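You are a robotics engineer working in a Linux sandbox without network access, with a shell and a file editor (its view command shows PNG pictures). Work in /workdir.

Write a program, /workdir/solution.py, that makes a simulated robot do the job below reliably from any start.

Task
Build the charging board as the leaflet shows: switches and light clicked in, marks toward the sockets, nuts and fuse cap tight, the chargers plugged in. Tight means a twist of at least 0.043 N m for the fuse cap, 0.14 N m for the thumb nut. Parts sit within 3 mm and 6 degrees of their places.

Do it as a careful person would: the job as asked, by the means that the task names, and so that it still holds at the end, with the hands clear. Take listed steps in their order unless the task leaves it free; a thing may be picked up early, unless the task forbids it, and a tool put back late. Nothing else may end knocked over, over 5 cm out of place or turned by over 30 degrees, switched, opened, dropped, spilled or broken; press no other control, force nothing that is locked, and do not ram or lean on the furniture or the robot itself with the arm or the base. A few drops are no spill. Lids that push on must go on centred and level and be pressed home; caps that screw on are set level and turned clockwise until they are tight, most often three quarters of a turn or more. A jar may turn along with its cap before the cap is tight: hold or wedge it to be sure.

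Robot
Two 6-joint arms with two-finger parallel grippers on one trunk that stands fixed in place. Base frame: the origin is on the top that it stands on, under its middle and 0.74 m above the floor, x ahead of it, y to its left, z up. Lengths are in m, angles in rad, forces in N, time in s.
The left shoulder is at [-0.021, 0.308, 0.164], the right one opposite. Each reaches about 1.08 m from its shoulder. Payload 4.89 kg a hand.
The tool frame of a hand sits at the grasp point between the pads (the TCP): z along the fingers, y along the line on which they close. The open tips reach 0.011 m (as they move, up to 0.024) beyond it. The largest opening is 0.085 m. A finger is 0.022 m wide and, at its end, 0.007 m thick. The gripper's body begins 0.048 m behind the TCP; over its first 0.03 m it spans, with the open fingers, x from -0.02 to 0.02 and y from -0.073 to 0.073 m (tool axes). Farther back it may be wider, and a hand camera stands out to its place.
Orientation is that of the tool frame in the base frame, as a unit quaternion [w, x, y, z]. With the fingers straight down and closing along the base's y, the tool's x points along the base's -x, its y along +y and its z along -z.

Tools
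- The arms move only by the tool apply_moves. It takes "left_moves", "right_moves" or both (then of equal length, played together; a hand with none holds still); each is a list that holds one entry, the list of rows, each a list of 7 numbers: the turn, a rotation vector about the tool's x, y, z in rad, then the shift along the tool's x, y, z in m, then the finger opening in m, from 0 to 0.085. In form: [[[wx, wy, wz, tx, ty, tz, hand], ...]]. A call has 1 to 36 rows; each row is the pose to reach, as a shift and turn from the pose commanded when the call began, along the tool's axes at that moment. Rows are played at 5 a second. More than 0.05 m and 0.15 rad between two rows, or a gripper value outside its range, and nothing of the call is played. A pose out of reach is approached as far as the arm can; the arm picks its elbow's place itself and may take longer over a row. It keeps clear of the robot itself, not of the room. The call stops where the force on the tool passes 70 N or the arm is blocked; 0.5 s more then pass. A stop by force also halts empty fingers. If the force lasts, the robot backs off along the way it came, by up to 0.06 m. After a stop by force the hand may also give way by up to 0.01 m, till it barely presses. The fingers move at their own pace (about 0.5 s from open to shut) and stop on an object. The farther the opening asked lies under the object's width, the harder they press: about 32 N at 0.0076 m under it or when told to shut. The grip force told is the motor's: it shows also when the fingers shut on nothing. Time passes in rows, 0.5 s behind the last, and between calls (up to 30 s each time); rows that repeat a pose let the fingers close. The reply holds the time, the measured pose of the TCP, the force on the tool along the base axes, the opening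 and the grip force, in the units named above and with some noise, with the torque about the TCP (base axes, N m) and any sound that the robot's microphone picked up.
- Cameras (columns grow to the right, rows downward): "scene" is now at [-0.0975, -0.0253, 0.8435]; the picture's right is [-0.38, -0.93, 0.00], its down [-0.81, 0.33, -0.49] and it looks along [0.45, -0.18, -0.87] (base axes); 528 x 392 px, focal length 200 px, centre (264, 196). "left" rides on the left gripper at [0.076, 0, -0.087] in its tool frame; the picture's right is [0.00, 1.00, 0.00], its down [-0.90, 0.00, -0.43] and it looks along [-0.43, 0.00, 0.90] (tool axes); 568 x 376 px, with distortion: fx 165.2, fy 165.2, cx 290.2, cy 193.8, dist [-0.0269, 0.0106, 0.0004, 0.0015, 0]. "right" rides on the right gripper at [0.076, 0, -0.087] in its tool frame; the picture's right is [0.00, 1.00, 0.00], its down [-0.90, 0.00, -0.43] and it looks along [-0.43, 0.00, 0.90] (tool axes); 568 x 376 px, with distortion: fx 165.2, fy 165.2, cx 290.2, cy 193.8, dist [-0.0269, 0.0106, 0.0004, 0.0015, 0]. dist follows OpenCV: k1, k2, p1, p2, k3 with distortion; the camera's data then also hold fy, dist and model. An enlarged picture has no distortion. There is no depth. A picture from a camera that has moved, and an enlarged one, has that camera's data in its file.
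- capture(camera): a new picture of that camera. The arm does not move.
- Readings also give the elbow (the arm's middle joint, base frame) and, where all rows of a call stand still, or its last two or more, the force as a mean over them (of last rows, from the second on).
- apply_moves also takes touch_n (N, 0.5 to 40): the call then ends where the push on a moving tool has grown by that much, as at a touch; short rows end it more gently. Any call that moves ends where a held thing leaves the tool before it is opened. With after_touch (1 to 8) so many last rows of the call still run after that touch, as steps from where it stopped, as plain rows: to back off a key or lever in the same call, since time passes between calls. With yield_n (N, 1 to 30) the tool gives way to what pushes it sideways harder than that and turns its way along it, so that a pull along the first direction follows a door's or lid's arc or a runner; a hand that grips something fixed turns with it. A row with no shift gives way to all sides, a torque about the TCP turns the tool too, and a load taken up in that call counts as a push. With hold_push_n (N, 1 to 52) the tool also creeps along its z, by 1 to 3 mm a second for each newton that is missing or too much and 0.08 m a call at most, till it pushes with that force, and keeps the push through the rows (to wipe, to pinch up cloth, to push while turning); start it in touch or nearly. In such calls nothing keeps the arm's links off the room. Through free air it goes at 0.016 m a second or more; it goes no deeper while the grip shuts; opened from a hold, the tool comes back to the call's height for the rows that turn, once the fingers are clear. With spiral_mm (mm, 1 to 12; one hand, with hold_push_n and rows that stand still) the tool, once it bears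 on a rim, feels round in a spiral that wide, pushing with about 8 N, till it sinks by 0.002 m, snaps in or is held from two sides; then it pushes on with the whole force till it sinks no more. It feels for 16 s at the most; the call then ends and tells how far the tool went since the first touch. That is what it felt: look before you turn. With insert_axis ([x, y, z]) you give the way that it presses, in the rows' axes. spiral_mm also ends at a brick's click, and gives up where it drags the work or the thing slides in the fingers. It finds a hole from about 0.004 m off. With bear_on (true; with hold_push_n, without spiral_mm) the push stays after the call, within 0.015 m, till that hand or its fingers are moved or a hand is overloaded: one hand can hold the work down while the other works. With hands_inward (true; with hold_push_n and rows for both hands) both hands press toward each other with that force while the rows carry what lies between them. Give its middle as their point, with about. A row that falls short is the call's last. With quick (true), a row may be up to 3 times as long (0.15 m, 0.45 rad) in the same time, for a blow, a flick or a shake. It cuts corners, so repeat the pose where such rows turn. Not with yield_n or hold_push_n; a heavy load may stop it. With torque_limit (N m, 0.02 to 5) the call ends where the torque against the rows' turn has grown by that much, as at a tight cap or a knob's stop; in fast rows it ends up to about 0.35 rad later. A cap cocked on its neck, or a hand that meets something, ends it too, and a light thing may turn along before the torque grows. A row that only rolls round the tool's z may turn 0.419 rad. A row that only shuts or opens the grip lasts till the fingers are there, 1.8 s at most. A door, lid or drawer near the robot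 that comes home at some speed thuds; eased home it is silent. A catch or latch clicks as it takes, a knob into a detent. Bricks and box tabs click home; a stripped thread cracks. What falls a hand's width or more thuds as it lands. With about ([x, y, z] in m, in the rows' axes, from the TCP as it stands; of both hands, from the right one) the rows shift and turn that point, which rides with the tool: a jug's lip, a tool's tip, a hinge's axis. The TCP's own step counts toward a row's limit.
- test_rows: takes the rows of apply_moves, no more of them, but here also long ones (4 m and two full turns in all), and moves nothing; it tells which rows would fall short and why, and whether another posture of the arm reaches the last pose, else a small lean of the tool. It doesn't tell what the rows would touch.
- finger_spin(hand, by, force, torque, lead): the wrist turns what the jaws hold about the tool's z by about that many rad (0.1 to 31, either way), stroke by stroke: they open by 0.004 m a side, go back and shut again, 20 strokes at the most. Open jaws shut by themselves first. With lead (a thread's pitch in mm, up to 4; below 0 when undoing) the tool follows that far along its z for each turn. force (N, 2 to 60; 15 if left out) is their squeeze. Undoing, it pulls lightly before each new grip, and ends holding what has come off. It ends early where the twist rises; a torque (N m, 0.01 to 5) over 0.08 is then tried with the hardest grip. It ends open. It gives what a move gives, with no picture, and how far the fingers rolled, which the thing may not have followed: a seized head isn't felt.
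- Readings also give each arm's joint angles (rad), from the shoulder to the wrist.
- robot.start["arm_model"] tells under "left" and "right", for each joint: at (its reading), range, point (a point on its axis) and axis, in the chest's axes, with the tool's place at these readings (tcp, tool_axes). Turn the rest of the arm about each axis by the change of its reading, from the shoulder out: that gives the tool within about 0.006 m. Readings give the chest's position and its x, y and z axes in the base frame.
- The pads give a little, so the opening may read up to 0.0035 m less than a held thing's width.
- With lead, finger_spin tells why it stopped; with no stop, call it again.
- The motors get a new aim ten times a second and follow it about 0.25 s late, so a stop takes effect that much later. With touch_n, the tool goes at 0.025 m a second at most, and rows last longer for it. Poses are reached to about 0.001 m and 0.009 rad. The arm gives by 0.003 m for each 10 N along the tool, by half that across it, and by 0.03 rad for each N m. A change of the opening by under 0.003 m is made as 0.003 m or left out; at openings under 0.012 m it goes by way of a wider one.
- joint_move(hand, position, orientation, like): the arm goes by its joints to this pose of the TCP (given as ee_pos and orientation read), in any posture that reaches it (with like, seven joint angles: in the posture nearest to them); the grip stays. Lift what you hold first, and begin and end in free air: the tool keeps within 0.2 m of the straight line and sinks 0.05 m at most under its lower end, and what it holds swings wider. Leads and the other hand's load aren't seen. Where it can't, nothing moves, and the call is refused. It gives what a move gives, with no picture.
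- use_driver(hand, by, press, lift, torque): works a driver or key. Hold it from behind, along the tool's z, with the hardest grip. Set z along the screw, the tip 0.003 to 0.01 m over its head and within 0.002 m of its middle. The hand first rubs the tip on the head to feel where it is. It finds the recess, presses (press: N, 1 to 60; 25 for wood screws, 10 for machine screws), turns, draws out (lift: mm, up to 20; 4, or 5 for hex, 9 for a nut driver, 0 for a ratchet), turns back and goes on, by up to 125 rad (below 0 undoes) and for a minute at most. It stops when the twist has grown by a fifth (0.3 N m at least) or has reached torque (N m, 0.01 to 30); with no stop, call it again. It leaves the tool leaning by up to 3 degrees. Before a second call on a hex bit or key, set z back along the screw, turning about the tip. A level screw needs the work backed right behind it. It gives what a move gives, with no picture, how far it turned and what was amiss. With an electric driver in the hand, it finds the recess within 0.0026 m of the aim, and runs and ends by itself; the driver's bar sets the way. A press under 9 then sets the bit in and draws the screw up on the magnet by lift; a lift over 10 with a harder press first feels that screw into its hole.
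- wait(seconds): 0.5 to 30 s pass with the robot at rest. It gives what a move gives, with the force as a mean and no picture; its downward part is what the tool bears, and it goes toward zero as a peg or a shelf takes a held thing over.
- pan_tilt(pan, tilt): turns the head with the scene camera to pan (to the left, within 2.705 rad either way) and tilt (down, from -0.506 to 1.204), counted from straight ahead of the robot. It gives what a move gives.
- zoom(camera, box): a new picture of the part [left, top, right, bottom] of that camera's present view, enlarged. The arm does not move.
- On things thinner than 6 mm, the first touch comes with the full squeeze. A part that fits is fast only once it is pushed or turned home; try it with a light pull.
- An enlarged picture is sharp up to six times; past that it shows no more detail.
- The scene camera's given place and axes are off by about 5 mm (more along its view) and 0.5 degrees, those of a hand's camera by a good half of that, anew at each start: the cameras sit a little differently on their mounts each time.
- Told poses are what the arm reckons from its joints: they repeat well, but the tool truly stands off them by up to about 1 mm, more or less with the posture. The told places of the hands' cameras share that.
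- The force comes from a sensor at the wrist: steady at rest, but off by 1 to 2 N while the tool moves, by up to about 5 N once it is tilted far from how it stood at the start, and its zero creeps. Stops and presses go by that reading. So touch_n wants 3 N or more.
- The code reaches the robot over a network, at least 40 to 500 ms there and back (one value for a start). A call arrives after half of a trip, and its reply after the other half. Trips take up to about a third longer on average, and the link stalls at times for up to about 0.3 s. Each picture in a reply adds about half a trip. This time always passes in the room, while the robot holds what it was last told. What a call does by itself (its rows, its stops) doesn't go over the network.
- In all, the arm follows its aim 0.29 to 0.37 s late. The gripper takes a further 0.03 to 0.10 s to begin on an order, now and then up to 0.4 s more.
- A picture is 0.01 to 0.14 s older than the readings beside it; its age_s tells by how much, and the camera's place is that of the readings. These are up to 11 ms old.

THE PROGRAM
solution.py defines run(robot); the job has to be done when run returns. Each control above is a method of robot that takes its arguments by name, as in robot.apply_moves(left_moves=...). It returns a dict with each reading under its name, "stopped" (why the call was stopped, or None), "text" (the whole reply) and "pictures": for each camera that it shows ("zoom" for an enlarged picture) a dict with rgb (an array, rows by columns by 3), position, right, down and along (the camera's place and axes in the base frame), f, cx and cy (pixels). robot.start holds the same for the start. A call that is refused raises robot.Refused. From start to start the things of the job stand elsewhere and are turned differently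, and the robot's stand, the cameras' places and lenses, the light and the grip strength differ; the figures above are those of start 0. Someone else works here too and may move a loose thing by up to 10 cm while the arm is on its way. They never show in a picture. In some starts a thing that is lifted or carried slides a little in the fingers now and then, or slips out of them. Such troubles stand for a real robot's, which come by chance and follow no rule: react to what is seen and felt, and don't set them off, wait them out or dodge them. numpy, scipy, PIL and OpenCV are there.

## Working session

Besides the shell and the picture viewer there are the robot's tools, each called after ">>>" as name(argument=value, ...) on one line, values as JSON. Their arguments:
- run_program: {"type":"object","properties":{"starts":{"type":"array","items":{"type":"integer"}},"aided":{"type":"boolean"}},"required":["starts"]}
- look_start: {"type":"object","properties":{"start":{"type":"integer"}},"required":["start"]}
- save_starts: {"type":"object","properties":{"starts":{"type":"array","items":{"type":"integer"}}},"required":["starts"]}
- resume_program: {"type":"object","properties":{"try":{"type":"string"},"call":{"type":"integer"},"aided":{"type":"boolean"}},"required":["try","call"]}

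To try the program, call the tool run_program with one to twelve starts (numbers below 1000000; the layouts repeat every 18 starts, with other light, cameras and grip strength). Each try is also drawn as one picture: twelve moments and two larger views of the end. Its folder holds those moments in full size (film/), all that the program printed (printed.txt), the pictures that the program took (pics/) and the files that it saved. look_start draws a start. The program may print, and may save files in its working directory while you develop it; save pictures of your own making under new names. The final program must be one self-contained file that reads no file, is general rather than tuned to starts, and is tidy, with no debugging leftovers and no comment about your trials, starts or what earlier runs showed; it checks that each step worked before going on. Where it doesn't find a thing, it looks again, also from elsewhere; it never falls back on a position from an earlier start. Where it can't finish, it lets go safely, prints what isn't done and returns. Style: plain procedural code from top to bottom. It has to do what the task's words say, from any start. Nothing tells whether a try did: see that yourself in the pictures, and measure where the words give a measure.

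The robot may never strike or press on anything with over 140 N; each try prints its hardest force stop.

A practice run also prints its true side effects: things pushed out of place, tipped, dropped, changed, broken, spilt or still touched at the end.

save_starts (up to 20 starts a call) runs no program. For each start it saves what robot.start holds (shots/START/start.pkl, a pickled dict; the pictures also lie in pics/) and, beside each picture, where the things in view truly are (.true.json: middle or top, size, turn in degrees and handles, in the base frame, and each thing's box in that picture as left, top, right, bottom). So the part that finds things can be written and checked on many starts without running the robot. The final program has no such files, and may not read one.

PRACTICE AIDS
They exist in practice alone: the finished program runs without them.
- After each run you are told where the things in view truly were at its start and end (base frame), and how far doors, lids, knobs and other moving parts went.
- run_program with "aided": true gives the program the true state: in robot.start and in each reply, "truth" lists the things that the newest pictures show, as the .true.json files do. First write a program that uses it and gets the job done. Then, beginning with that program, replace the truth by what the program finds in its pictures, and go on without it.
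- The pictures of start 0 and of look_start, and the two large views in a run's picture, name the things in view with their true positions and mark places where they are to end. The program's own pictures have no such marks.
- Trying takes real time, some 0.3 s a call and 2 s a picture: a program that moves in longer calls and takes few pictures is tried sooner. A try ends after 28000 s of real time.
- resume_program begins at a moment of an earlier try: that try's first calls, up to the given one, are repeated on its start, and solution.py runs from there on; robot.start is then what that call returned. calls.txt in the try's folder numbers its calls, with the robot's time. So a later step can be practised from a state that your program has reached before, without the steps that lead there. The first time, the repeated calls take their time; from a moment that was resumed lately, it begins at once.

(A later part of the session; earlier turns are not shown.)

```bash
cd /workdir; cat src/60_*.py src/65_*.py src/70_*.py src/75_*.py
```

```text
# ---------------------------------------------------------------- the table, seen from above

def find_table(picture):
    """Note the outline of the grey top that the robot stands on, and the wall where there is one."""
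    ground = np.stack(np.meshgrid(np.arange(-0.8, 1.4, 0.005), np.arange(-1.3, 1.3, 0.005), 0.0), axis=-1)[:, :, 0]
    pixels = project(picture, ground)
    seen = pixels_at(picture["robot"], pixels) > 8.9
    colours = pixels_at(cv2.GaussianBlur(picture["rgb"].astype(np.float32), (0, 0), 1.2), pixels)
    near = seen & (np.linalg.norm(ground, axis=2) < 0.25)
    light, warmth, green = np.moveaxis(tones(colours, np.median(colours[near], axis=0)), -1, 0)
    even = cv2.morphologyEx(light, cv2.MORPH_GRADIENT, np.ones((5, 5))) < 0.15
    grey = even & seen & (np.abs(warmth) < 0.05) & (np.abs(green) < 0.04) & (np.abs(light) < 0.6)
    grey = cv2.morphologyEx(grey.astype(np.uint8), cv2.MORPH_OPEN, np.ones((7, 7)))
    _, patches, sizes, _ = cv2.connectedComponentsWithStats(grey)
    top = ground[(grey > 0) & (sizes[patches, cv2.CC_STAT_AREA] > 400)]
    wall = ground[even & seen & (green > 0.09) & (np.linalg.norm(ground, axis=2) < 1.4)]
    if len(wall) > 2000:
        angles, distances = np.radians(np.arange(0, 360, 0.5)), np.arange(0, 1.5, 0.004)
        wrong = [np.searchsorted(np.sort(wall[::5] @ n), distances) - np.searchsorted(np.sort(top[::5] @ n), distances)
                 for n in np.stack([np.cos(angles), np.sin(angles), 0 * angles], axis=1)]
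        i, j = np.unravel_index(cv2.GaussianBlur(np.array(wrong, float), (0, 0), 2).argmin(), np.shape(wrong))
        state["room"] = [(spin(EZ, angles[i]) @ shift(distances[j] + 0.5, 0, 0), np.array([0.5, 3, 3]), 0.0)]
        top = top[top @ turn(EZ * angles[i])[:, 0] < distances[j]]
    middle, size, angle = cv2.minAreaRect(top[:, :2].astype(np.float32))
    state["table"] = (shift(*middle, 0) @ spin(EZ, np.radians(angle)), np.array(size) / 2)


def inside_table(points):
    """How far each point lies inside that part of the table which the arms reach."""
    frame, half = state["table"]
    return np.minimum(np.min(half - np.abs(carry(inverse(frame), points)[..., :2]), axis=-1),
                      0.95 - np.hypot(points[..., 0] - FOOT[0], np.abs(points[..., 1]) + FOOT[1]))


def table_spots(step, margin):
    """Points all over the table."""
    spots = np.stack(np.meshgrid(np.arange(-0.3, 1.1, step), np.arange(-1.2, 1.2, step), 0.0), axis=-1).reshape(-1, 3)
    return spots[inside_table(spots) > margin]


def clear_view(eye):
    """Move the arms to where they hide least of the table from the scene camera."""
    spots = table_spots(0.04, 0.02)
    ways = (spots - eye) / np.linalg.norm(spots - eye, axis=1, keepdims=True)
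    worth = np.exp(-np.sum((spots - spots.mean(0)) ** 2, axis=1) / 0.3)
    for hand in HANDS:
        choices = perches(hand)
        balls = link_balls(whole_arm(hand, choices)) - (*eye, 0)
        hidden = np.sum(balls[..., :3] ** 2, axis=2)[..., None] - (balls[..., :3] @ ways.T) ** 2 < (balls[..., 3:] + 0.01) ** 2
        costs = hidden.any(1) @ worth + 0.15 * effort(choices, posture(hand)) ** 2
        any(perch(hand, choices[k]) for k in np.argsort(costs)[:5])


def overview(times=3):
    """The whole table in one fine picture, pieced together from enlarged views of the scene camera."""
    middle = table_spots(0.05, 0).mean(0) - state["eye"]["scene"]
    call("pan_tilt", pan=float(np.arctan2(middle[1], middle[0])), tilt=1.2)
    clear_view(state["eye"]["scene"])
    raw = call("capture", camera="scene")["pictures"]["scene"]
    wide = prepare("scene", raw)
    find_table(wide)
    size = np.array(raw["rgb"].shape[1::-1])
    spots = table_spots(0.02, 0)
    pixels = np.clip(project(wide, np.vstack([spots, spots + 0.05 * EZ])), 0, size)
    coarse = cv2.resize(raw["rgb"], None, fx=times, fy=times, interpolation=cv2.INTER_CUBIC).astype(np.float32)
    fine, tile = coarse.copy(), size // times
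    for top in np.arange(pixels[:, 1].min(), pixels[:, 1].max(), tile[1] - 2):
        band = pixels[(pixels[:, 1] >= top) & (pixels[:, 1] <= top + tile[1]), 0]
        for left in np.arange(band.min(), band.max(), tile[0] - 2):
            corner = np.minimum((left, top), size - tile).astype(int)
            part = call("zoom", camera="scene", box=[*corner.tolist(), *(corner + tile).tolist()])["pictures"]["zoom"]
            scale = times * raw["f"] / part["f"]
            warp = np.array([[scale, 0, times * raw["cx"] - scale * part["cx"]], [0, scale, times * raw["cy"] - scale * part["cy"]]])
            warp[:, 2] += (scale - 1) / 2
            patch_ = cv2.warpAffine(np.dstack([part["rgb"], np.ones(part["rgb"].shape[:2])]).astype(np.float32), warp, tuple(size * times))
            covered = patch_[..., 3] > 0.999
            fine[covered] = patch_[covered, :3] * np.median((coarse[covered] + 1) / (patch_[covered, :3] + 1), axis=0)
    return prepare("scene", dict(raw, rgb=fine, f=times * raw["f"], cx=times * raw["cx"], cy=times * raw["cy"]))


def update_from(picture):
    """Bring the list of things up to date with a wide picture."""
    for thing in list(state["things"]):
        if "on" not in thing and "grip" not in thing and thing["kind"] not in ("leaflet", "fuse"):
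            trial = dict(thing)
            fit([picture], [(trial, flat())], 0.003, all_but(thing))
            if in_view(picture, thing) > 0.5 and support(picture, trial, all_but(thing)) < 0.5:
                forget(thing)
    for kind in LARGE:
        picture.pop("tones", None)
        discover(picture, [kind], 3)
    picture.pop("tones", None)
    discover(picture, [kind for kind in COUNTS if kind not in LARGE + ("fuse",)], 14)
    for stand in of_kind("stand")[:not of_kind("fuse")]:
        state["things"].append({"kind": "fuse", "T": raised(stand["T"], 0.004), "on": stand})


def survey():
    """Look over the whole table with the scene camera."""
    state["overview"] = overview()
    update_from(state["overview"])
    state["cruise"] = CRUISE if of_kind("leaflet") else 0.3


def begin(robot):
    state.update(robot=robot, reply={}, tool={}, eye={}, mount={}, things=[], held={}, room=[], cruise=0.3, adjusted=[], busy=None,
                 barred={hand: [] for hand in HANDS})
    note_reply(robot.start)
    for camera, raw in robot.start["pictures"].items():
        state["mount"][camera] = np.eye(4)
        state["eye"][camera] = raw["position"] if camera == "scene" else inverse(tool(camera)) @ told_view(raw)
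    state["opening"] = {hand: gap(hand) for hand in HANDS}
    find_table(prepare("scene", robot.start["pictures"]["scene"]))


# ---------------------------------------------------------------- looking closely

DOWN = spin(EY, PI)


def board():
    """The top piece of the board: the cover once it is on, the base till then."""
    return ([cover for cover in of_kind("cover") if "on" in cover] + of_kind("base"))[0]


def viewpoints(hand, point, distance, leans):
    """Tool poses that point at a place from this distance, and their postures."""
    turns = np.arange(12) * PI / 6
    tools = np.array([pose(point) @ spin(EZ, a) @ spin(EY, lean) @ DOWN @ spin(EZ, b) @ shift(0, 0, -distance)
                      for lean in leans for a in turns for b in (turns[::3] if lean else [0])])
    gaps = transit_slack(hand, postures(hand, tools), hand_balls(WIDEST), None, boxes_of(state["things"]), stump(other(hand)))
    return tools[gaps > 0.002], postures(hand, tools[gaps > 0.002])


def adjust_camera(hand):
    """Find how a hand's camera truly sits on its mount, from several views of the board."""
    top, pictures, taken = board(), [], []
    for x, lean in ((-0.12, 0.0), (0.12, 0.45), (0.0, 0.45), (-0.12, 0.45)):
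        tools, stances = viewpoints(hand, carry(top["T"], (x, 0, 0.02)), 0.16, (lean, 0.6))
        if len(tools):
            novelty = [min([apart(T, before)[1] for before in taken] + [1.6]) for T in tools]
            taken.append(tools[np.argmin(effort(stances, posture(hand)) - 3 * np.array(novelty) - 3 * (-tools[:, 2, 2] > 0.85))])
            travel(hand, taken[-1])
            pictures.append(take(hand, outline(top, 0.02)))
    found = pictures and identify(pictures[0], project(pictures[0], middle_of(top)), [dict(top, odds=1)], 0.03, all_but(top))
    if not found:
        raise RuntimeError("the board is not where it was seen")
    change = found["T"] @ inverse(top["T"])
    first = not state["adjusted"]
    for thing in [thing for thing in state["things"] if "on" not in thing] if first else []:
        place(thing, change @ thing["T"])
    before = top["T"]
    for error in (0.012, 0.005):
        fit(pictures, [(top, flat())], error, state["things"], mount=0.003)
    if min(support(picture, top, state["things"]) for picture in pictures) < 0.7:
        raise RuntimeError("the views of the board do not agree")
    state["adjusted"].append(hand)
    if first:
        adjust_scene(top["T"] @ inverse(before), change)


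def adjust_scene(last, first):
    """Set the scene camera right, and all that it showed, now that the base's true place is known."""
    picture, base = state["overview"], board()
    state["mount"]["scene"] = inverse(picture["told"]) @ last @ first @ view(picture)
    rest = [thing for thing in all_but(base) if "on" not in thing]
    for thing in rest:
        place(thing, last @ thing["T"])
    fit([picture], [(base, flat(0, 0))] + [(thing, flat()) for thing in rest if thing["kind"] != "leaflet"], 0.003, state["things"], mount=0.003)


def inspect(hand, thing):
    """Look at a loose thing from where the hand is, and note how it truly lies; tells whether it is there."""
    picture = take(hand, outline(thing, 0.04))
    others = [o for o in all_but(thing) if o.get("on") is not thing]
    for neighbour in others:
        if "on" not in neighbour and neighbour["kind"] != "leaflet" and in_view(picture, neighbour) > 0.4:
            trial = dict(neighbour)
            fit([picture], [(trial, flat(0.003, 0.03))], 0.003, all_but(neighbour))
            if support(picture, trial, all_but(neighbour)) > 0.75:
                place(neighbour, trial["T"])
    pixel = project(picture, middle_of(thing))
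    guesses = [guess for top in tops_at(picture, pixel) for guess in guesses_for(thing["kind"], top)]
    found = identify(picture, pixel, guesses + [dict(thing, odds=1)], 0.02, others)
    if found:
        place(thing, found["T"])
    return bool(found)


# ---------------------------------------------------------------- choosing grips
# A move tells the hand, the grip (the thing's pose in the tool frame), the width pinched, the opening before that,
# the tool's pose for picking, and the pose (relative to the carrier, if any) in which the thing is to end.

# What the fingers pinch to shift a thing (mm): its widths along x and y, and from where to where along its z.
BODY = {"socket": (50, 50, 1, 18), "main switch": (34, 38, 1, 29), "small switch": (22, 38, 1, 29),
        "pilot light": (13.7, 13.7, 1, 31), "thumb nut": (21.6, 21.6, 6, 16), "fuse": (5.5, 5.5, 0, 25),
        "fuse cap": (23.6, 23.6, 1, 17), "white charger": (42, 44, 4, 30), "black charger": (42, 44, 4, 30)}
# What they pinch to fit it: the widths along x and y, and the heights that the finger tips may have.
HEAD = {"socket": (44.1, 44.1, (20.5,)), "main switch": (34, 38, (21,)), "small switch": (22, 38, (21,)),
        "pilot light": (0, 13.7, (27,)), "cover": (0, 11, (9,)), "thumb nut": (0, 21.6, (10.5,)), "fuse": (0, 5.5, (19,)),
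        "fuse cap": (0, 23.6, (7,)), "white charger": (42, 44, (12, 18)), "black charger": (42, 44, (12, 18))}
FINGER_ROOM = 0.002


def grip_on(across, toward, tip, width):
    """The grip whose fingers close along across, point toward, and end at tip, all in the thing's frame."""
    return inverse(pose(tip - toward * tip_reach(width), np.column_stack([np.cross(across, toward), across, toward])))


def same_poses(kind, T):
    """The poses in which a thing cannot be told from how it is; a round one that lies gets a level y axis."""
    if kind not in ROUND:
        return [T]
    if abs(T[2, 2]) > 0.7:
        return [T @ spin(EZ, k * PI / 6) for k in range(12)]
    return [T @ spin(EZ, np.arctan2(T[2, 1], T[2, 0]))]


def hand_room(hand, tools, opening, boxes):
    """The slack of the hand at each of these poses, and on its way straight down to them."""
    tools, gaps = np.array(tools), np.ones(len(tools))
    for height in (0, 0.04, 0.09):
        left = gaps > 0
        stances = postures(hand, raised(tools[left], height))
        gaps[left] = np.minimum(gaps[left], slack(hand, stances, hand_balls(opening), boxes, stump(other(hand)), FINGER_ROOM))
    return gaps


def discomfort(gaps):
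    """What it costs to have only so much slack."""
    return 1000 * np.maximum(0.003 - gaps, 0)


def picks(thing, hand, grip, width, T):
    """The ways in which a hand can take a thing with this grip."""
    tools = np.array([start @ inverse(grip) for start in T])
    boxes = boxes_of(state["things"] if "real" not in thing else all_but(thing["real"]))
    for play_, penalty in ((0.016, 0), (0.009, 2)):
        gaps = hand_room(hand, tools, width + play_, boxes)
        if gaps.max() > 0:
            return [{"hand": hand, "grip": grip, "width": width, "opening": width + play_, "pick": pick,
                     "cost": penalty + discomfort(room) + 0.7 * effort(posture(hand), stance) + 3 * (hand != state["busy"])}
                    for pick, stance, room in zip(tools, postures(hand, tools), gaps) if room > 0]
    return []


def seatings(kind, carrier, seat):
    """The hands, grips and seats with which such a thing can be fitted from above."""
    *widths, tips = HEAD[kind]
    seats = np.array(same_poses(kind, seat))
    results = []
    for hand in HANDS:
        for across, width in zip((EX, EY, -EX, -EY), MM * np.array(widths * 2)):
            for tip in tips if width and (kind not in ROUND or across[1] > 0) else ():
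                grip = grip_on(across, -EZ, tip * MM * EZ, width)
                tools = carrier["T"] @ seats @ inverse(grip)
                gaps = hand_room(hand, tools, width + 0.007, boxes_of([o for o in state["things"] if o["kind"] != kind or "on" in o]))
                if gaps.max() > 0:
                    results.append((hand, grip, width, seats[gaps > 0], postures(hand, tools[gaps > 0]), discomfort(gaps[gaps > 0])))
                    break
    return results


def final_move(thing, carrier, ways):
    """The best move that takes a thing from where it stands to its seat, or None."""
    moves = []
    for hand, grip, width, seats, stances, costs in ways if thing["T"][2, 2] > 0.95 else ():
        for move in picks(thing, hand, grip, width, same_poses(thing["kind"], thing["T"])):
            total = costs + effort(stances, postures(hand, move["pick"])) + 0.5 * np.abs(stances[:, 5]) + 8 * stances[:, 1]
            moves.append(dict(move, final=True, carrier=carrier, target=seats[total.argmin()], cost=move["cost"] + total.min()))
    return min(moves, key=lambda move: move["cost"], default=None)


def pinch_point(kind, across, toward, ups):
    """Where the finger tips best end on a thing that rests with each of ups upward, and the share of it that they cover."""
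    wide_x, wide_y, low, high = np.array(BODY[kind]) * MM
    side, half = np.cross(across, EZ), 0.0 if kind in ROUND else (wide_y if across[0] else wide_x) / 2 - 0.002
    face = grid(np.linspace(-half, half, 9), np.linspace(low, high, 15)).reshape(-1, 2) @ [side, EZ]
    tips = grid(np.arange(-0.025, 0.0251, MM), np.arange(low - 0.01, high + 0.01, MM)).reshape(-1, 2) @ [side, EZ]
    edge = np.cross(across, toward)
    for up in ups:
        floor = (MODELS[kind]["points"][0] @ up).min()
        tips = tips[tips @ up - 0.011 * abs(edge @ up) > floor + FINGER_ROOM + 0.0006]
    if not len(tips):
        return None, 0.0
    offsets = face - tips[:, None]
    covered = (np.abs(offsets @ edge) < 0.0105) & (offsets @ toward < -0.0005) & (offsets @ toward > -0.026)
    merit = covered.mean(1) - 5 * np.linalg.norm(covered @ face / np.maximum(covered.sum(1), 1)[:, None] - face.mean(0), axis=1)
    return tips[merit.argmax()], covered[merit.argmax()].mean()


def resting_places(thing, rest):
    """Free places where a thing can be set down, turned as rest is: the carrier, if any, and the poses relative to it."""
    kind, real = thing["kind"], thing.get("real", thing)
    turned = np.array([spin(EZ, k * PI / 8) @ rest for k in range(16)])
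    if kind in CHARGERS and rest[2, 2] > 0.9:
        pins = np.vstack(MODELS[kind]["points"][2:]) @ turned[:, 1, :3].T
        turned[:, 1, 3] = -(pins.max(0) + pins.min(0)) / 2
        carrier, spots = of_kind("rack")[0], np.array([(x, 0, RACK_TOP) for x in np.arange(-0.1, 0.101, 0.02)])
        world, needed = carry(carrier["T"], spots), 0.008
    else:
        turned = np.array([rested(kind, T) for T in turned])
        carrier, spots, needed = None, table_spots(0.04, 0.07), 0.025
        world = spots
    balls = np.column_stack([world + 0.015 * EZ, np.full(len(world), MODELS[kind]["radius"] * 0.85)])
    free = box_gaps(balls[:, None], boxes_of(all_but(real, carrier)) + MAST) > needed
    return carrier, np.array([pose(spot_) @ T for spot_ in spots[free] for T in turned]).reshape(-1, 4, 4)


def shifting_moves(thing, goal, upright):
    """Moves that set a thing down elsewhere, if so asked only upright, the best first."""
    kind, starts = thing["kind"], same_poses(thing["kind"], thing["T"])
    up, real = starts[0][2, :3], thing.get("real", thing)
    moves = []
    for across, width in zip((EX, EY, -EX, -EY), MM * np.array(BODY[kind][:2] * 2)):
        if abs(across @ up) > 0.3 or (len(starts) > 1 and across[1] <= 0):
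            continue
        for then in (EZ,) if upright else (EZ, np.cross(across, EZ), np.cross(EZ, across)):
            if then @ up < -0.5:
                continue
            rest = pose(rotation=np.array([np.cross(across, then), across, then]))
            carrier, targets = resting_places(thing, rest)
            frame = carrier["T"] if carrier else np.eye(4)
            middle = -(up + then) / np.linalg.norm(up + then)
            for lean in (0, 0.5, -0.5, 0.8, -0.8) if then @ up > 0.5 else (0, 0.13, -0.13, 0.26, -0.26):
                toward = turn(across * lean) @ middle
                toward -= across * (across @ toward)
                tip, cover = pinch_point(kind, across, toward, (up, then))
                if cover < 0.15 or not len(targets):
                    continue
                grip = grip_on(across, toward, tip, width)
                for hand in HANDS:
                    for move in sorted(picks(thing, hand, grip, width, starts), key=lambda move: move["cost"])[:1]:
                        tools = frame @ targets @ inverse(grip)
                        stances = postures(hand, tools)
                        to_foot = np.hypot(tools[:, 0, 3] - FOOT[0], np.abs(tools[:, 1, 3]) + FOOT[1])
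                        costs = (move["cost"] + effort(stances, postures(hand, move["pick"])) + 2 * abs(lean) - 2 * cover
                                 + 5 * np.linalg.norm(tools[:, :2, 3] - goal[:2, 3], axis=1) + 60 * np.maximum(0.26 - to_foot, 0))
                        order = np.argsort(costs)
                        order = order[arm(hand, stances[order])[2]]
                        order = order[np.unique(np.geomspace(10, len(order) + 9, 150).astype(int) - 10)] if len(order) else order
                        gaps = hand_room(hand, tools[order], width + 0.012, boxes_of(all_but(real)))
                        moves += [dict(move, final=False, carrier=carrier, target=targets[k], cost=costs[k] + discomfort(room))
                                  for k, room in zip(order, gaps) if room > 0]
    return sorted(moves, key=lambda move: move["cost"])


def end_pose(move):
    return move["carrier"]["T"] @ move["target"] if move["carrier"] else move["target"]


def plan(thing, carrier, seat):
    """The first move of the shortest way to bring a thing to its seat on the carrier, or None."""
    def search(thing_, stops):
        if not stops:
            return final_move(thing_, carrier, ways)
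        moves = shifting_moves(thing_, carrier["T"] @ seat, stops == 1)
        for k in np.unique(np.geomspace(1, len(moves), 30 if stops == 1 else 6).astype(int) - 1) if moves else ():
            if search({"kind": thing["kind"], "T": end_pose(moves[k]), "real": thing}, stops - 1):
                return moves[k]
        return None

    ways = seatings(thing["kind"], carrier, seat)
    for stops in range(3 if thing["kind"] in BODY else 1) if ways else ():
        move = search(thing, stops)
        if move:
            return move
    return None


# ---------------------------------------------------------------- taking and setting down

def look_at(thing, move):
    """Bring a hand over a thing, for this move if there is one, and see how the thing lies; gives the hand."""
    if move:
        hand, goal = move["hand"], raised(move["pick"], 0.03)
    else:
        views = [(effort(stance, posture(hand)) + 5 * T[2, 2], hand, T) for hand in HANDS
                 for T, stance in zip(*viewpoints(hand, middle_of(thing), 0.13, (0, 0.5)))]
        if not views:
            raise RuntimeError(f"no hand gets near the {thing['kind']}")
        _, hand, goal = min(views, key=lambda choice: choice[0])
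    if hand not in state["adjusted"]:
        adjust_camera(hand)
    state["opening"][hand] = max(move["opening"], 0.045) if move else WIDEST
    travel(hand, goal)
    if not inspect(hand, thing):
        forget(thing)
        raise RuntimeError(f"the {thing['kind']} is not where it was seen")
    return hand


def take_up(thing, carrier, seat):
    """Grip a thing on its way to its seat; gives the move that it was gripped for."""
    move = plan(thing, carrier, seat)
    for _ in range(4):
        hand = look_at(thing, move)
        move = plan(thing, carrier, seat)
        if not move:
            raise RuntimeError(f"no grip is free on the {thing['kind']}")
        distance, angle = apart(tool(hand), raised(move["pick"], tool(hand)[2, 3] - move["pick"][2, 3]))
        if move["hand"] == hand and distance < 0.02 and angle < 0.3 and accepted(hand, line(tool(hand), move["pick"])):
            break
    else:
        raise RuntimeError(f"the {thing['kind']} looks different from each side")
    state["opening"][hand] = move["opening"]
    if lower(hand, move["pick"]) > 0.003:
        raise RuntimeError(f"something is in the way at the {thing['kind']}")
    set_fingers(hand, move["width"] - 0.008)
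    if not -0.005 < gap(hand) - move["width"] < 0.002:
        raise RuntimeError(f"the fingers missed the {thing['kind']}")
    grip = move["grip"].copy()
    grip[::2, 3] = (inverse(tool(hand)) @ move["pick"] @ grip)[::2, 3]
    thing.pop("on", None)
    thing.update(grip=grip, T=tool(hand) @ grip)
    state["held"][hand] = thing
    return move


def let_go(hand, play_=0.01):
    """Open the fingers a little."""
    thing = state["held"].pop(hand, None)
    if thing:
        del thing["grip"]
    set_fingers(hand, gap(hand) + play_)


def in_hand(hand, slide, swing):
    """The freedom of a held thing, which may have slid and swung between the pads."""
    return np.diag([max(slide, 0.002), 0.001, slide, 0.003, swing, 0.005]) @ np.kron(np.eye(2), tool(hand)[:3, :3].T)


def sight(hand, move):
    """Look at the held thing and at what it goes onto, and note how both truly lie."""
    thing, carrier = state["held"][hand], move["carrier"]
    picture = take(hand, np.vstack([outline(thing, 0.015), outline(dict(thing, T=end_pose(move)), 0.035)]))
    others = all_but(thing)
    fit([picture], [(thing, in_hand(hand, 0.0001, 0.004))], 0.002, others)
    if carrier:
        fit([picture], [(carrier, flat())], 0.004, state["things"])
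    return picture


def aim(hand, move):
    """The tool's pose with which the held thing is where it is to end."""
    return end_pose(move) @ inverse(state["held"][hand]["grip"])


def set_down(move):
    """Carry the held thing to its resting place and leave it there."""
    hand = move["hand"]
    travel(hand, aim(hand, move))
    sight(hand, move)
    if lower(hand, raised(aim(hand, move), -0.002), 3.0) > 0.006:
        raise RuntimeError("the resting place is taken")
    thing = state["held"][hand]
    let_go(hand, 0.012)
    place(thing, end_pose(move))
```

```bash
cd /workdir; cat dev/debug.py dev/e3.py dev/off.py dev/ed.py build.sh tmp/lg.sh; nproc; free -g
```

```text
# ---------------------------------------------------------------- dev hooks
import pickle, time, copy, traceback
np.set_printoptions(precision=4, suppress=True, linewidth=170)
DEV = {"n": 0, "t0": time.time(), "truth": {}}
_call = call
def call(control, **arguments):
    t = time.time()
    r = _call(control, **arguments)
    short = {k: (len(v[0]) if k.endswith("_moves") else v) for k, v in arguments.items()}
    extra = ""
    for h in HANDS:
        if (h + "_moves" in arguments or arguments.get("hand") == h) and control != "test_rows":
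            extra = f"p={np.array(r[h+'_ee_pos'])} F={r[h+'_contact_force']} M={r[h+'_moment']} o={r[h+'_opening']} g={r[h+'_gripper_force']}"
    known = ("time_s", "left_", "right_", "chest", "head")
    words = " | ".join(l for l in r["text"].splitlines() if l.strip() and not l.startswith(known) and "joints allow a turn" not in l)
    DEV["n"] += 1
    with open("log.txt", "a") as f:
        f.write(f"[{DEV['n']}] t={r['time_s']} real={time.time()-DEV['t0']:.0f} {control} {short} {extra} {'STOP '+str(r['stopped']) if r['stopped'] else ''} {words[:400] if control not in ('zoom','capture') else ''}\n")
    if r.get("truth"):
        DEV["truth_now"] = r["truth"]
    return r
def note(*a):
    with open("log.txt", "a") as f:
        print("   ", *a, file=f)
def dump(name, **what):
    st = {k: v for k, v in state.items() if k not in ("robot", "reply", "overview")}
    st["reply"] = {k: v for k, v in state["reply"].items() if k != "pictures"}
    def slim(p):
        return dict(p, root=None, rgb=cv2.imencode(".png", np.clip(p["rgb"], 0, 255).round().astype(np.uint8))[1], robot=cv2.imencode(".png", (p["robot"] * 5000).astype(np.uint16))[1], tones=None, grain=None)
    what = {k: slim(v) if isinstance(v, dict) and "rgb" in v else v for k, v in what.items()}
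    pickle.dump(dict(what, state=st, truth=DEV.get("truth_now")), open(name + ".pkl", "wb"))

def rel(T, to=None):
    L = T if to is None else inverse(to) @ T
    return f"{(L[:3,3]*1e3).round(2)} rot {np.degrees(turn_vector(L)).round(2)}"
def draw(p, things=None):
    im = np.clip(p["rgb"], 0, 255).astype(np.uint8).copy()
    im = cv2.resize(im, None, fx=1.5, fy=1.5, interpolation=cv2.INTER_CUBIC)
    for t in (state["things"] if things is None else things):
        P, _, st = visible_edges(p, t, state["things"], most=1500)
        for (u, v), s in zip(project(p, carry(t["T"], P)), st):
            cv2.circle(im, (int(round((u + .5) * 1.5 - .5)), int(round((v + .5) * 1.5 - .5))), 0, (0, 255, 0) if np.linalg.norm(s) > 1.5 else (255, 0, 255), -1)
    return im
def show(name, p=None):
    t = time.process_time()
    cv2.imwrite(f"{DEV['n']:04d}_{name}.jpg", draw(DEV["picture"] if p is None else p)[..., ::-1])
_take = take
def take(hand, points):
    DEV["picture"] = _take(hand, points)
    return DEV["picture"]
_inspect = inspect
def inspect(hand, thing):
    before = thing["T"]; st = copy.deepcopy(state["things"])
    ok = _inspect(hand, thing)
    note("inspect", thing["kind"], ok, "at", middle_of(thing), "up", thing["T"][2, :3].round(1), "moved", rel(thing["T"], before), "sup %.2f" % support(DEV["picture"], thing, state["things"]))
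    show("inspect"); dump(f"{DEV['n']:04d}_inspect", picture=DEV["picture"], before=st, index=[t is thing for t in state["things"]].index(True))
    return ok
_sight = sight
def sight(hand, move):
    thing = state["held"][hand]; g = thing["grip"]; c = move["carrier"] and move["carrier"]["T"]; st = copy.deepcopy(state["things"])
    try:
        return _sight(hand, move)
    finally:
        note("sight", thing["kind"], "in hand", rel(thing["grip"] @ inverse(g), None), "sup %.2f" % support(DEV["picture"], thing, state["things"]),
             "" if c is None else "carrier moved " + rel(move["carrier"]["T"], c) + " sup %.2f" % support(DEV["picture"], move["carrier"], state["things"]))
        show("sight"); dump(f"{DEV['n']:04d}_sight", picture=DEV["picture"], before=st, move=move)
_plan = plan
def plan(thing, carrier, seat):
    t = time.process_time(); m = _plan(thing, carrier, seat)
    note("plan", thing["kind"], middle_of(thing), "%.1fs" % (time.process_time() - t), m and (m["hand"], "FINAL" if m["final"] else end_pose(m)[:3, 3].round(3).tolist(), "tilt %.0f" % np.degrees(np.arccos(-m["pick"][2, 2].clip(-1, 1))), "up then %.0f" % end_pose(m)[2, 2], "w %.0f o %.0f cost %.1f" % (m["width"] * 1e3, m["opening"] * 1e3, m["cost"])))
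    return m
_adjust = adjust_camera
def adjust_camera(hand):
    _adjust(hand)
    note("mount", hand, rel(state["mount"][hand]), "scene", rel(state["mount"]["scene"]), "base", rel(of_kind("base")[0]["T"]))
    show("adjust")
_survey = survey
def survey():
    _survey()
    note("survey missing", {k: COUNTS[k] - len(of_kind(k)) for k in COUNTS if len(of_kind(k)) < COUNTS[k]})
    show("survey", state["overview"]); dump(f"{DEV['n']:04d}_survey", picture=state["overview"])
def checkpoint(name):
    st = {k: v for k, v in state.items() if k not in ("robot", "reply")}
    st["overview"] = None if state["adjusted"] else st["overview"]; note("")
    st["reply"] = {k: v for k, v in state["reply"].items() if k != "pictures"}
    pickle.dump(dict(state=st, n=DEV["n"], pictures=state["robot"].start["pictures"]), open(f"cp_{name}.pkl", "wb")); note("CHECKPOINT", name, "call", DEV["n"])
def resume(robot, f):
    d = pickle.load(open(f, "rb")); state.update(d["state"]); state["robot"] = robot; DEV["n"] = d["n"]
    robot.start["pictures"] = d["pictures"]
_fit = fit
def fit(pictures, loose, error, others, mount=0.0):
    if mount and len(pictures) > 1:
        dump(f"{DEV['n']:04d}_bundle", **{f"p{i}": p for i, p in enumerate(pictures)})
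    _fit(pictures, loose, error, others, mount)
def measure(hand, thing, name):
    p = take(hand, outline(thing, 0.03))
    fit([p], [(board(), flat())], 0.002, all_but(thing)) if thing["kind"] != "cover" else None
    fit([p], [(thing, np.diag([0.0003, 0.0003, 0.01, 0.01, 0.01, 0.01]))], 0.004, state["things"])
    base = of_kind("base")[0]
    note(name, thing["kind"], rel(thing["T"], base["T"]), "sup %.2f" % support(p, thing, state["things"]), "base", rel(base["T"]))
    show(name); dump(f"{DEV['n']:04d}_{name}", picture=p)
def off(move):
    thing = state["held"][move["hand"]]
    note("off", rel(thing["T"], end_pose(move))); return (thing["T"] - end_pose(move))[2, 3]
def trial(kind, x, y, z, entry, force):
    base = of_kind("base")[0]
    seat = shift(x * MM, y * MM, z * MM); entry *= MM
    thing = min([t for t in of_kind(kind) if "on" not in t or kind == "fuse"], key=lambda t: np.linalg.norm(t["T"][:3, 3] - base["T"][:3, 3]))
    while True:
        move = take_up(thing, base, seat)
        if move["final"]: break
        set_down(move)
    hand = move["hand"]
    travel(hand, raised(aim(hand, move), entry + 0.01)); sight(hand, move)
    lower(hand, raised(aim(hand, move), entry + 0.004)); sight(hand, move)
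    lower(hand, raised(aim(hand, move), -0.001), 4)
    if off(move) > entry - 0.002 and kind not in ("thumb nut", "fuse cap"):
        play(hand, [tool(hand)] * 5, hold_push_n=force, spiral_mm=3); off(move)
    play(hand, [tool(hand)] * 10, hold_push_n=force); off(move)
    if kind in ("thumb nut", "fuse cap"):
        for i in range(4):
            r = call("finger_spin", hand=hand, by=6.3, force=20, torque=0.25 if kind == "thumb nut" else 0.07, lead=1.0); off(move)
            if r["stopped"]: break
    where = thing["T"]
    let_go(hand); place(thing, raised(end_pose(move), (where - end_pose(move))[2, 3])); thing["on"] = base
    play(hand, line(tool(hand), raised(tool(hand), 0.05)))
    set_fingers(hand, 0.06)
    measure(hand, thing, "done")
STEPS = [("socket", x, 33, 18, 18, 8) for x in COLUMNS] + [("main switch", -112, -37, 18, 18, 25)] + [("small switch", x, -37, 18, 18, 25) for x in COLUMNS]
STEPS += [("pilot light", -157, -45, 12, 24, 25), ("cover", 0, 0, 36, 18, 8), ("thumb nut", -159, 4, 42, 12, 4), ("thumb nut", 159, -4, 42, 12, 4), ("fuse", -115, 33, 33, 16, 5), ("fuse cap", -115, 33, 43, 8, 4)]
STEPS += [(k, x, 33, 48, 22, 30) for k, x in zip(("white charger", "black charger", "black charger", "white charger"), COLUMNS)]
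FROM = None
def run(robot):
    if FROM:
        resume(robot, FROM[0])
    else:
        begin(robot); survey()
    for i, step in enumerate(STEPS):
        if FROM and i < FROM[1]: continue
        checkpoint(str(i)); trial(*step)
# offline helpers: exec the sources
import glob,pickle,sys,time,json,types
for _f in sorted(glob.glob('/workdir/src/*.py')): exec(compile(open(_f).read(),_f,'exec'))
np.set_printoptions(precision=4, suppress=True, linewidth=170)
def start(i):
    r=types.SimpleNamespace(start=pickle.load(open(f'/workdir/shots/{i}/start.pkl','rb'))); begin(r); return r
def sv(f,im): cv2.imwrite(f,np.clip(im,0,255).astype(np.uint8)[...,::-1])
def tiles(ims,n):
    H=max(i.shape[0] for i in ims); W=max(i.shape[1] for i in ims)
    ims=[np.pad(np.clip(i,0,255).astype(np.uint8),((0,H-i.shape[0]),(0,W-i.shape[1]),(0,0))) for i in ims]
    ims=ims+[0*ims[0]]*(-len(ims)%n)
    return np.vstack([np.hstack(ims[i:i+n]) for i in range(0,len(ims),n)])
def restore(f):
    d=pickle.load(open(f,'rb')); state.clear(); state.update(d['state'])
    for k,v in d.items():
        if isinstance(v,dict) and 'rgb' in v:
            v['rgb']=cv2.imdecode(v['rgb'],-1); v['robot']=cv2.imdecode(v['robot'],-1).astype(np.float32)/5000
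            v['root']=cv2.GaussianBlur(np.sqrt(v['rgb'].astype(np.float32)),(0,0),0.9); v.pop('tones',None); v.pop('grain',None)
    return d
def draw(p,things=None,scale=1,label=True):
    im=cv2.resize(np.clip(p['rgb'],0,255).astype(np.uint8),None,fx=scale,fy=scale,interpolation=cv2.INTER_CUBIC)
    for t in (state['things'] if things is None else things):
        P,Tn,st=visible_edges(p,t,state["things"],most=1500)
        if not len(P): continue
        for (u,v),s in zip(project(p,carry(t['T'],P)),st):
            cv2.circle(im,(int(round((u+.5)*scale-.5)),int(round((v+.5)*scale-.5))),0,(0,255,0) if np.linalg.norm(s)>1.5 else (255,0,255),-1)
        if label:
            u,v=project(p,middle_of(t))*scale
            cv2.putText(im,t['kind'][:7],(int(u)-15,int(v)+int(32*scale)),0,0.4,(255,255,0))
    return im
NAMES={'charging board base':'base','socket module':'socket','board cover':'cover','phone charger':'charger'}
def true_things(i):
    seen={}
    for f in glob.glob(f'/workdir/shots/{i%18}/pics/*.true.json'):
        for t in json.load(open(f))['things']: seen[(t['name'],tuple(t['centre']))]=t
    return list(seen.values())
def sub(f,a,b):
    f='/workdir/src/'+f if not f.startswith(('/','dev','tmp')) else f
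    s=open(f).read(); assert s.count(a)==1,(f,a,s.count(a)); open(f,'w').write(s.replace(a,b))
def cut(f,a,b,new):
    """replace from marker a up to (not including) marker b"""
    f='/workdir/src/'+f if not f.startswith(('/','dev','tmp')) else f
    s=open(f).read(); assert s.count(a)==1,(f,a,s.count(a)); i=s.index(a); j=len(s) if b is None else s.index(b,i+1); open(f,'w').write(s[:i]+new+s[j:])
#!/bin/bash
# build.sh            -> final solution.py ; build.sh dev/a.py dev/b.py -> dev build with these appended
cd /workdir; cat src/*.py "$@" > solution.py; python -m py_compile solution.py && wc -l solution.py
#!/bin/bash
# compact log view: lg.sh run [from] [to]
grep -v -E "zoom|test_rows \{[^}]*\}   every|capture" /workdir/runs/$1/log.txt | sed -E "s/ real=[0-9]+//; s/apply_moves \{'(l|r)[a-z]+_moves': ([0-9]+)/\1\2/; s/'//g; s/ +/ /g; s/the commanded pose is now the measured one//; s/ M=\[[^]]*\]/${M:+&}/" | sed -n "/^\[${2:-1}\]/,/^\[${3:-99999}\]/p" | cut -c1-${W:-230}
2
               total        used        free      shared  buff/cache   available
Mem:               3           0           3           0           0           3
Swap:              0           0           0
```

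```bash
cd /workdir; ls runs runs/014_start5 runs/014_start8 | head -150; W=260 tmp/lg.sh 014_start5 | tail -30
```

```text
runs:
002_start1
003_start3
004_start3
005_start3
006_start3
007_start3
008_start3
009_start8
009_start9
010_start0
010_start11
010_start5
010_start7
010_start8
010_start9
011_start5
011_start8
012_start8
013_start5
013_start8
014_start11
014_start5
014_start8

runs/014_start5:
0014_survey.jpg
0014_survey.pkl
0026_adjust.jpg
0026_bundle.pkl
0029_inspect.jpg
0029_inspect.pkl
calls.txt
cp_0.pkl
film
film.png
log.txt
pics
printed.txt
solution.py

runs/014_start8:
0012_survey.jpg
0012_survey.pkl
0024_adjust.jpg
0024_bundle.pkl
0027_inspect.jpg
0027_inspect.pkl
0033_sight.jpg
0033_sight.pkl
0035_sight.jpg
0035_sight.pkl
0041_done.jpg
0041_done.pkl
0044_inspect.jpg
0044_inspect.pkl
calls.txt
cp_0.pkl
cp_1.pkl
film
film.png
log.txt
pics
printed.txt
solution.py
 plan socket [ 0.2039 -0.4267 0.015 ] 0.7s (left, [0.34, -0.52, 0.0], tilt 29, up then 1, w 50 o 66 cost 2.9)
[31] t=88.0 l20} p=[0.3078 0.2855 0.3508] F=[0.0, -0.2, 0.0] o=0.0663 g=0.1 
[32] t=88.0 test_rows {right_moves: 22} right hand would fall short: row 20, 21, 22 (row 20: joint 6 at its end (1 is at the shoulder); short by 0.036 m and 2.478 rad; another posture of the arm reaches the last pose)
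[33] t=88.0 test_rows {right_moves: 21} right hand would fall short: row 18, 19, 20, 21 (row 18: joint 6 at its end (1 is at the shoulder); short by 0.036 m and 2.443 rad; another posture of the arm reaches the last pose)
[34] t=88.0 test_rows {right_moves: 20} right hand would fall short: row 18, 19, 20 (row 18: joint 6 at its end (1 is at the shoulder); short by 0.036 m and 2.443 rad; another posture of the arm reaches the last pose)
[35] t=88.0 test_rows {right_moves: 22} right hand would fall short: row 19, 20, 21, 22 (row 19: joint 6 at its end (1 is at the shoulder); short by 0.035 m and 2.478 rad; another posture of the arm reaches the last pose)
[36] t=88.0 test_rows {right_moves: 19} right hand would fall short: row 18, 19 (row 18: joint 6 at its end (1 is at the shoulder); short by 0.035 m and 2.443 rad; another posture of the arm reaches the last pose)
[37] t=88.0 test_rows {right_moves: 23} right hand would fall short: row 19, 20, 21, 22, 23 (row 19: joint 6 at its end (1 is at the shoulder); short by 0.035 m and 2.496 rad; another posture of the arm reaches the last pose)
[39] t=92.6 l2} p=[0.31 0.2863 0.3513] F=[-0.3, -0.1, 0.3] o=0.0663 g=0.1 
[40] t=92.6 test_rows {right_moves: 23} right hand would fall short: row 20, 21, 22, 23 (row 20: joint 6 at its end (1 is at the shoulder); short by 0.036 m and 2.443 rad; another posture of the arm reaches the last pose)
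[41] t=92.6 test_rows {right_moves: 22} right hand would fall short: row 19, 20, 21, 22 (row 19: joint 6 at its end (1 is at the shoulder); short by 0.032 m and 2.531 rad; another posture of the arm reaches the last pose)
[42] t=92.6 test_rows {right_moves: 21} right hand would fall short: row 19, 20, 21 (row 19: joint 6 at its end (1 is at the shoulder); short by 0.033 m and 2.426 rad; another posture of the arm reaches the last pose)
[43] t=92.6 test_rows {right_moves: 22} right hand would fall short: row 19, 20, 21, 22 (row 19: joint 6 at its end (1 is at the shoulder); short by 0.032 m and 2.531 rad; another posture of the arm reaches the last pose)
[44] t=92.6 test_rows {right_moves: 19} right hand would fall short: row 17, 18, 19 (row 17: joint 6 at its end (1 is at the shoulder); short by 0.036 m and 2.443 rad; another posture of the arm reaches the last pose)
[45] t=92.6 test_rows {right_moves: 23} right hand would fall short: row 19, 20, 21, 22, 23 (row 19: joint 6 at its end (1 is at the shoulder); short by 0.036 m and 2.409 rad; another posture of the arm reaches the last pose)
[47] t=99.7 l2} p=[0.3101 0.286 0.3493] F=[0.0, -0.2, 0.0] o=0.0663 g=0.1 
[48] t=99.7 test_rows {right_moves: 23} right hand would fall short: row 20, 21, 22, 23 (row 20: joint 6 at its end (1 is at the shoulder); short by 0.019 m and 2.531 rad; another posture of the arm reaches the last pose)
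[49] t=99.7 test_rows {right_moves: 22} right hand would fall short: row 19, 20, 21, 22 (row 19: joint 6 at its end (1 is at the shoulder); short by 0.033 m and 2.443 rad; another posture of the arm reaches the last pose)
[50] t=99.7 test_rows {right_moves: 21} right hand would fall short: row 18, 19, 20, 21 (row 18: joint 6 at its end (1 is at the shoulder); short by 0.035 m and 2.461 rad; another posture of the arm reaches the last pose)
[51] t=99.7 test_rows {right_moves: 21} right hand would fall short: row 18, 19, 20, 21 (row 18: joint 6 at its end (1 is at the shoulder); short by 0.034 m and 2.426 rad; another posture of the arm reaches the last pose)
[52] t=99.7 test_rows {right_moves: 20} right hand would fall short: row 18, 19, 20 (row 18: joint 6 at its end (1 is at the shoulder); short by 0.036 m and 2.478 rad; another posture of the arm reaches the last pose)
[53] t=99.7 test_rows {right_moves: 22} right hand would fall short: row 18, 19, 20, 21, 22 (row 18: joint 6 at its end (1 is at the shoulder); short by 0.035 m and 2.443 rad; another posture of the arm reaches the last pose)
[55] t=107.7 l2} p=[0.3099 0.2862 0.3499] F=[0.3, -0.3, -0.1] o=0.0663 g=0.0 
[56] t=107.7 test_rows {right_moves: 23} right hand would fall short: row 20, 21, 22, 23 (row 20: joint 6 at its end (1 is at the shoulder); short by 0.034 m and 2.461 rad; another posture of the arm reaches the last pose)
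[57] t=107.7 test_rows {right_moves: 22} right hand would fall short: row 19, 20, 21, 22 (row 19: joint 6 at its end (1 is at the shoulder); short by 0.035 m and 2.426 rad; another posture of the arm reaches the last pose)
[58] t=107.7 test_rows {right_moves: 20} right hand would fall short: row 17, 18, 19, 20 (row 17: joint 6 at its end (1 is at the shoulder); short by 0.017 m and 2.286 rad; another posture of the arm reaches the last pose)
[59] t=107.7 test_rows {right_moves: 21} right hand would fall short: row 18, 19, 20, 21 (row 18: joint 6 at its end (1 is at the shoulder); short by 0.036 m and 2.496 rad; another posture of the arm reaches the last pose)
[60] t=107.7 test_rows {right_moves: 21} right hand would fall short: row 19, 20, 21 (row 19: joint 6 at its end (1 is at the shoulder); short by 0.016 m and 2.635 rad; another posture of the arm reaches the last pose)
[61] t=107.7 test_rows {right_moves: 23} right hand would fall short: row 19, 20, 21, 22, 23 (row 19: joint 6 at its end (1 is at the shoulder); short by 0.034 m and 2.409 rad; another posture of the arm reaches the last pose)
[63] t=117.0 l2} p=[0.3099 0.2862 0.35 ] F=[0.0, -0.2, -0.1] o=0.0663 g=0.0 
```

View /workdir/start0/pics/000_scene.png

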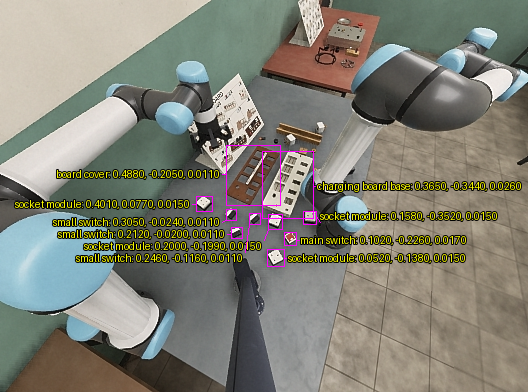

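```bash
cd /workdir; W=260 tmp/lg.sh 014_start8 | tail -32; cat runs/014_start8/printed.txt | tail -20; tail -5 runs/014_start8/calls.txt | cut -c1-600
```

```text
 plan socket [ 0.1119 -0.1456 0.015 ] 0.1s (right, FINAL, tilt 0, up then 1, w 44 o 60 cost 10.7)
[14] t=48.6 r14} p=[ 0.2291 -0.1828 0.1783] F=[0.3, -0.3, 0.1] o=0.0851 g=0.1 
[17] t=52.5 r14} p=[ 0.3354 -0.3224 0.1641] F=[-0.2, -0.8, 1.1] o=0.0851 g=0.1 
[20] t=56.6 r15} p=[ 0.3736 -0.3062 0.1648] F=[-0.2, -0.3, -1.7] o=0.0851 g=0.0 
[23] t=59.7 r10} p=[ 0.2652 -0.2428 0.1628] F=[-1.2, -1.5, -1.0] o=0.0851 g=0.1 
 mount right [ 0.98 -0.11 -4.89] rot [-0.2 0.35 -0.16] scene [ 5.5 1.1 -1.95] rot [0.04 0.08 0.08] base [ 310.19 -277.16 0. ] rot [ 0. 0. -46.9]
[26] t=66.0 r22} p=[ 0.1113 -0.1461 0.0914] F=[0.3, -0.5, 0.0] o=0.0599 g=0.0 
 inspect socket True at [ 0.1081 -0.1511 0.015 ] up [0. 0. 1.] moved [-0.54 0.47 0. ] rot [0. 0. 0.02] sup 0.96
 plan socket [ 0.1081 -0.1511 0.015 ] 0.1s (right, FINAL, tilt 0, up then 1, w 44 o 60 cost 5.5)
[29] t=69.9 r5, touch_n: 5.0} p=[ 0.1082 -0.1506 0.0426] F=[0.0, -0.7, -0.2] o=0.0599 g=0.0 
[30] t=71.0 r1} p=[ 0.1083 -0.1506 0.0428] F=[0.1, -0.5, 0.4] o=0.044 g=25.8 
[32] t=74.6 r13} p=[ 0.2939 -0.2103 0.119 ] F=[0.0, 0.4, -0.1] o=0.044 g=26.2 
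 sight socket in hand [-0.87 -0.5 -0.01] rot [ 0.03 -0.08 -0.03] sup 0.94 carrier moved [ 0.09 -0.25 0. ] rot [ 0. 0. -0.03] sup 1.00
[34] t=77.5 r4, touch_n: 5.0} p=[ 0.2923 -0.2105 0.083 ] F=[-0.3, -0.4, -0.6] o=0.044 g=25.8 
 sight socket in hand [-0. 0.01 -0. ] rot [ 0.04 0.03 -0.06] sup 0.93 carrier moved [-0.03 -0.05 0. ] rot [0. 0. 0.] sup 1.00
[36] t=80.0 r4, touch_n: 4} p=[ 0.2927 -0.2102 0.0607] F=[-0.3, -0.3, 0.8] o=0.044 g=26.2 STOP stopped in row 4 (right hand): the force on the tool changed by as much as was asked; the commanded pose now lies on the rows line, as far along as the tool got stop
 off [-0.58 0.81 -0.09] rot [0.03 0.18 0.09]
[37] t=82.7 r10, hold_push_n: 8} p=[ 0.2931 -0.2101 0.0605] F=[-1.6, -0.8, 7.1] o=0.044 g=26.0 
 off [-0.49 1.12 -0.29] rot [-0.04 0.33 0.09]
[38] t=84.2 r1} p=[ 0.293 -0.2101 0.0606] F=[-0.2, -0.3, 0.5] o=0.054 g=0.1 
[39] t=85.6 r3} p=[ 0.2921 -0.2105 0.1081] F=[-0.2, 0.0, -0.1] o=0.054 g=0.0 
[40] t=86.7 r1} p=[ 0.2922 -0.2105 0.1079] F=[-0.1, -0.3, 0.0] o=0.0599 g=0.1 
 done socket [-60.12 33.04 18.32] rot [-0.31 -0.37 -0.04] sup 0.75 base [ 309.98 -277.34 0. ] rot [ 0. 0. -46.94]
 
 CHECKPOINT 1 call 41
 plan socket [0.1155 0.0325 0.015 ] 0.1s (right, FINAL, tilt 0, up then 1, w 44 o 60 cost 8.6)
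[43] t=89.8 r9} p=[0.1172 0.033 0.1025] F=[0.4, -0.4, -0.3] o=0.0599 g=0.0 
 inspect socket True at [0.1149 0.0335 0.015 ] up [0. 0. 1.] moved [ 0.44 1.06 -0. ] rot [0. 0. 0.08] sup 1.00
 plan socket [0.1149 0.0335 0.015 ] 0.1s (right, FINAL, tilt 0, up then 1, w 44 o 60 cost 7.1)
[46] t=94.2 r6, touch_n: 5.0} p=[0.1147 0.0342 0.0428] F=[0.0, -0.1, 0.5] o=0.0599 g=0.0 
[47] t=95.3 r1} p=[0.1147 0.0343 0.0429] F=[-0.5, -0.4, 3.3] o=0.044 g=30.3 
[49] t=99.3 r21} p=[ 0.2993 -0.1359 0.1206] F=[0.0, 0.3, -0.4] o=0.0355 g=0.2 STOP stopped in row 15 (right hand): the held thing left the tool;  stopped in row 15 (right hand): the held thing left the tool; the commanded pose is now the measured one
Traceback (most recent call last):
  File "solution.py", line 1740, in run
    checkpoint(str(i)); trial(*step)
                        ~~~~~^^^^^^^
  File "solution.py", line 1714, in trial
    travel(hand, raised(aim(hand, move), entry + 0.01)); sight(hand, move)
    ~~~~~~^^^^^^^^^^^^^^^^^^^^^^^^^^^^^^^^^^^^^^^^^^^^^
  File "solution.py", line 643, in travel
    return follow(hand, tools)
  File "solution.py", line 621, in follow
    raise RuntimeError(f"the {hand} arm did not arrive: {stopped or 'it fell short'}")
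RuntimeError: the right arm did not arrive: stopped in row 15 (right hand): the held thing left the tool; the commanded pose is now the measured one
45 90.7 s test_rows
46 94.2 s apply_moves
47 95.3 s apply_moves
48 95.5 s test_rows
49 99.3 s apply_moves
```

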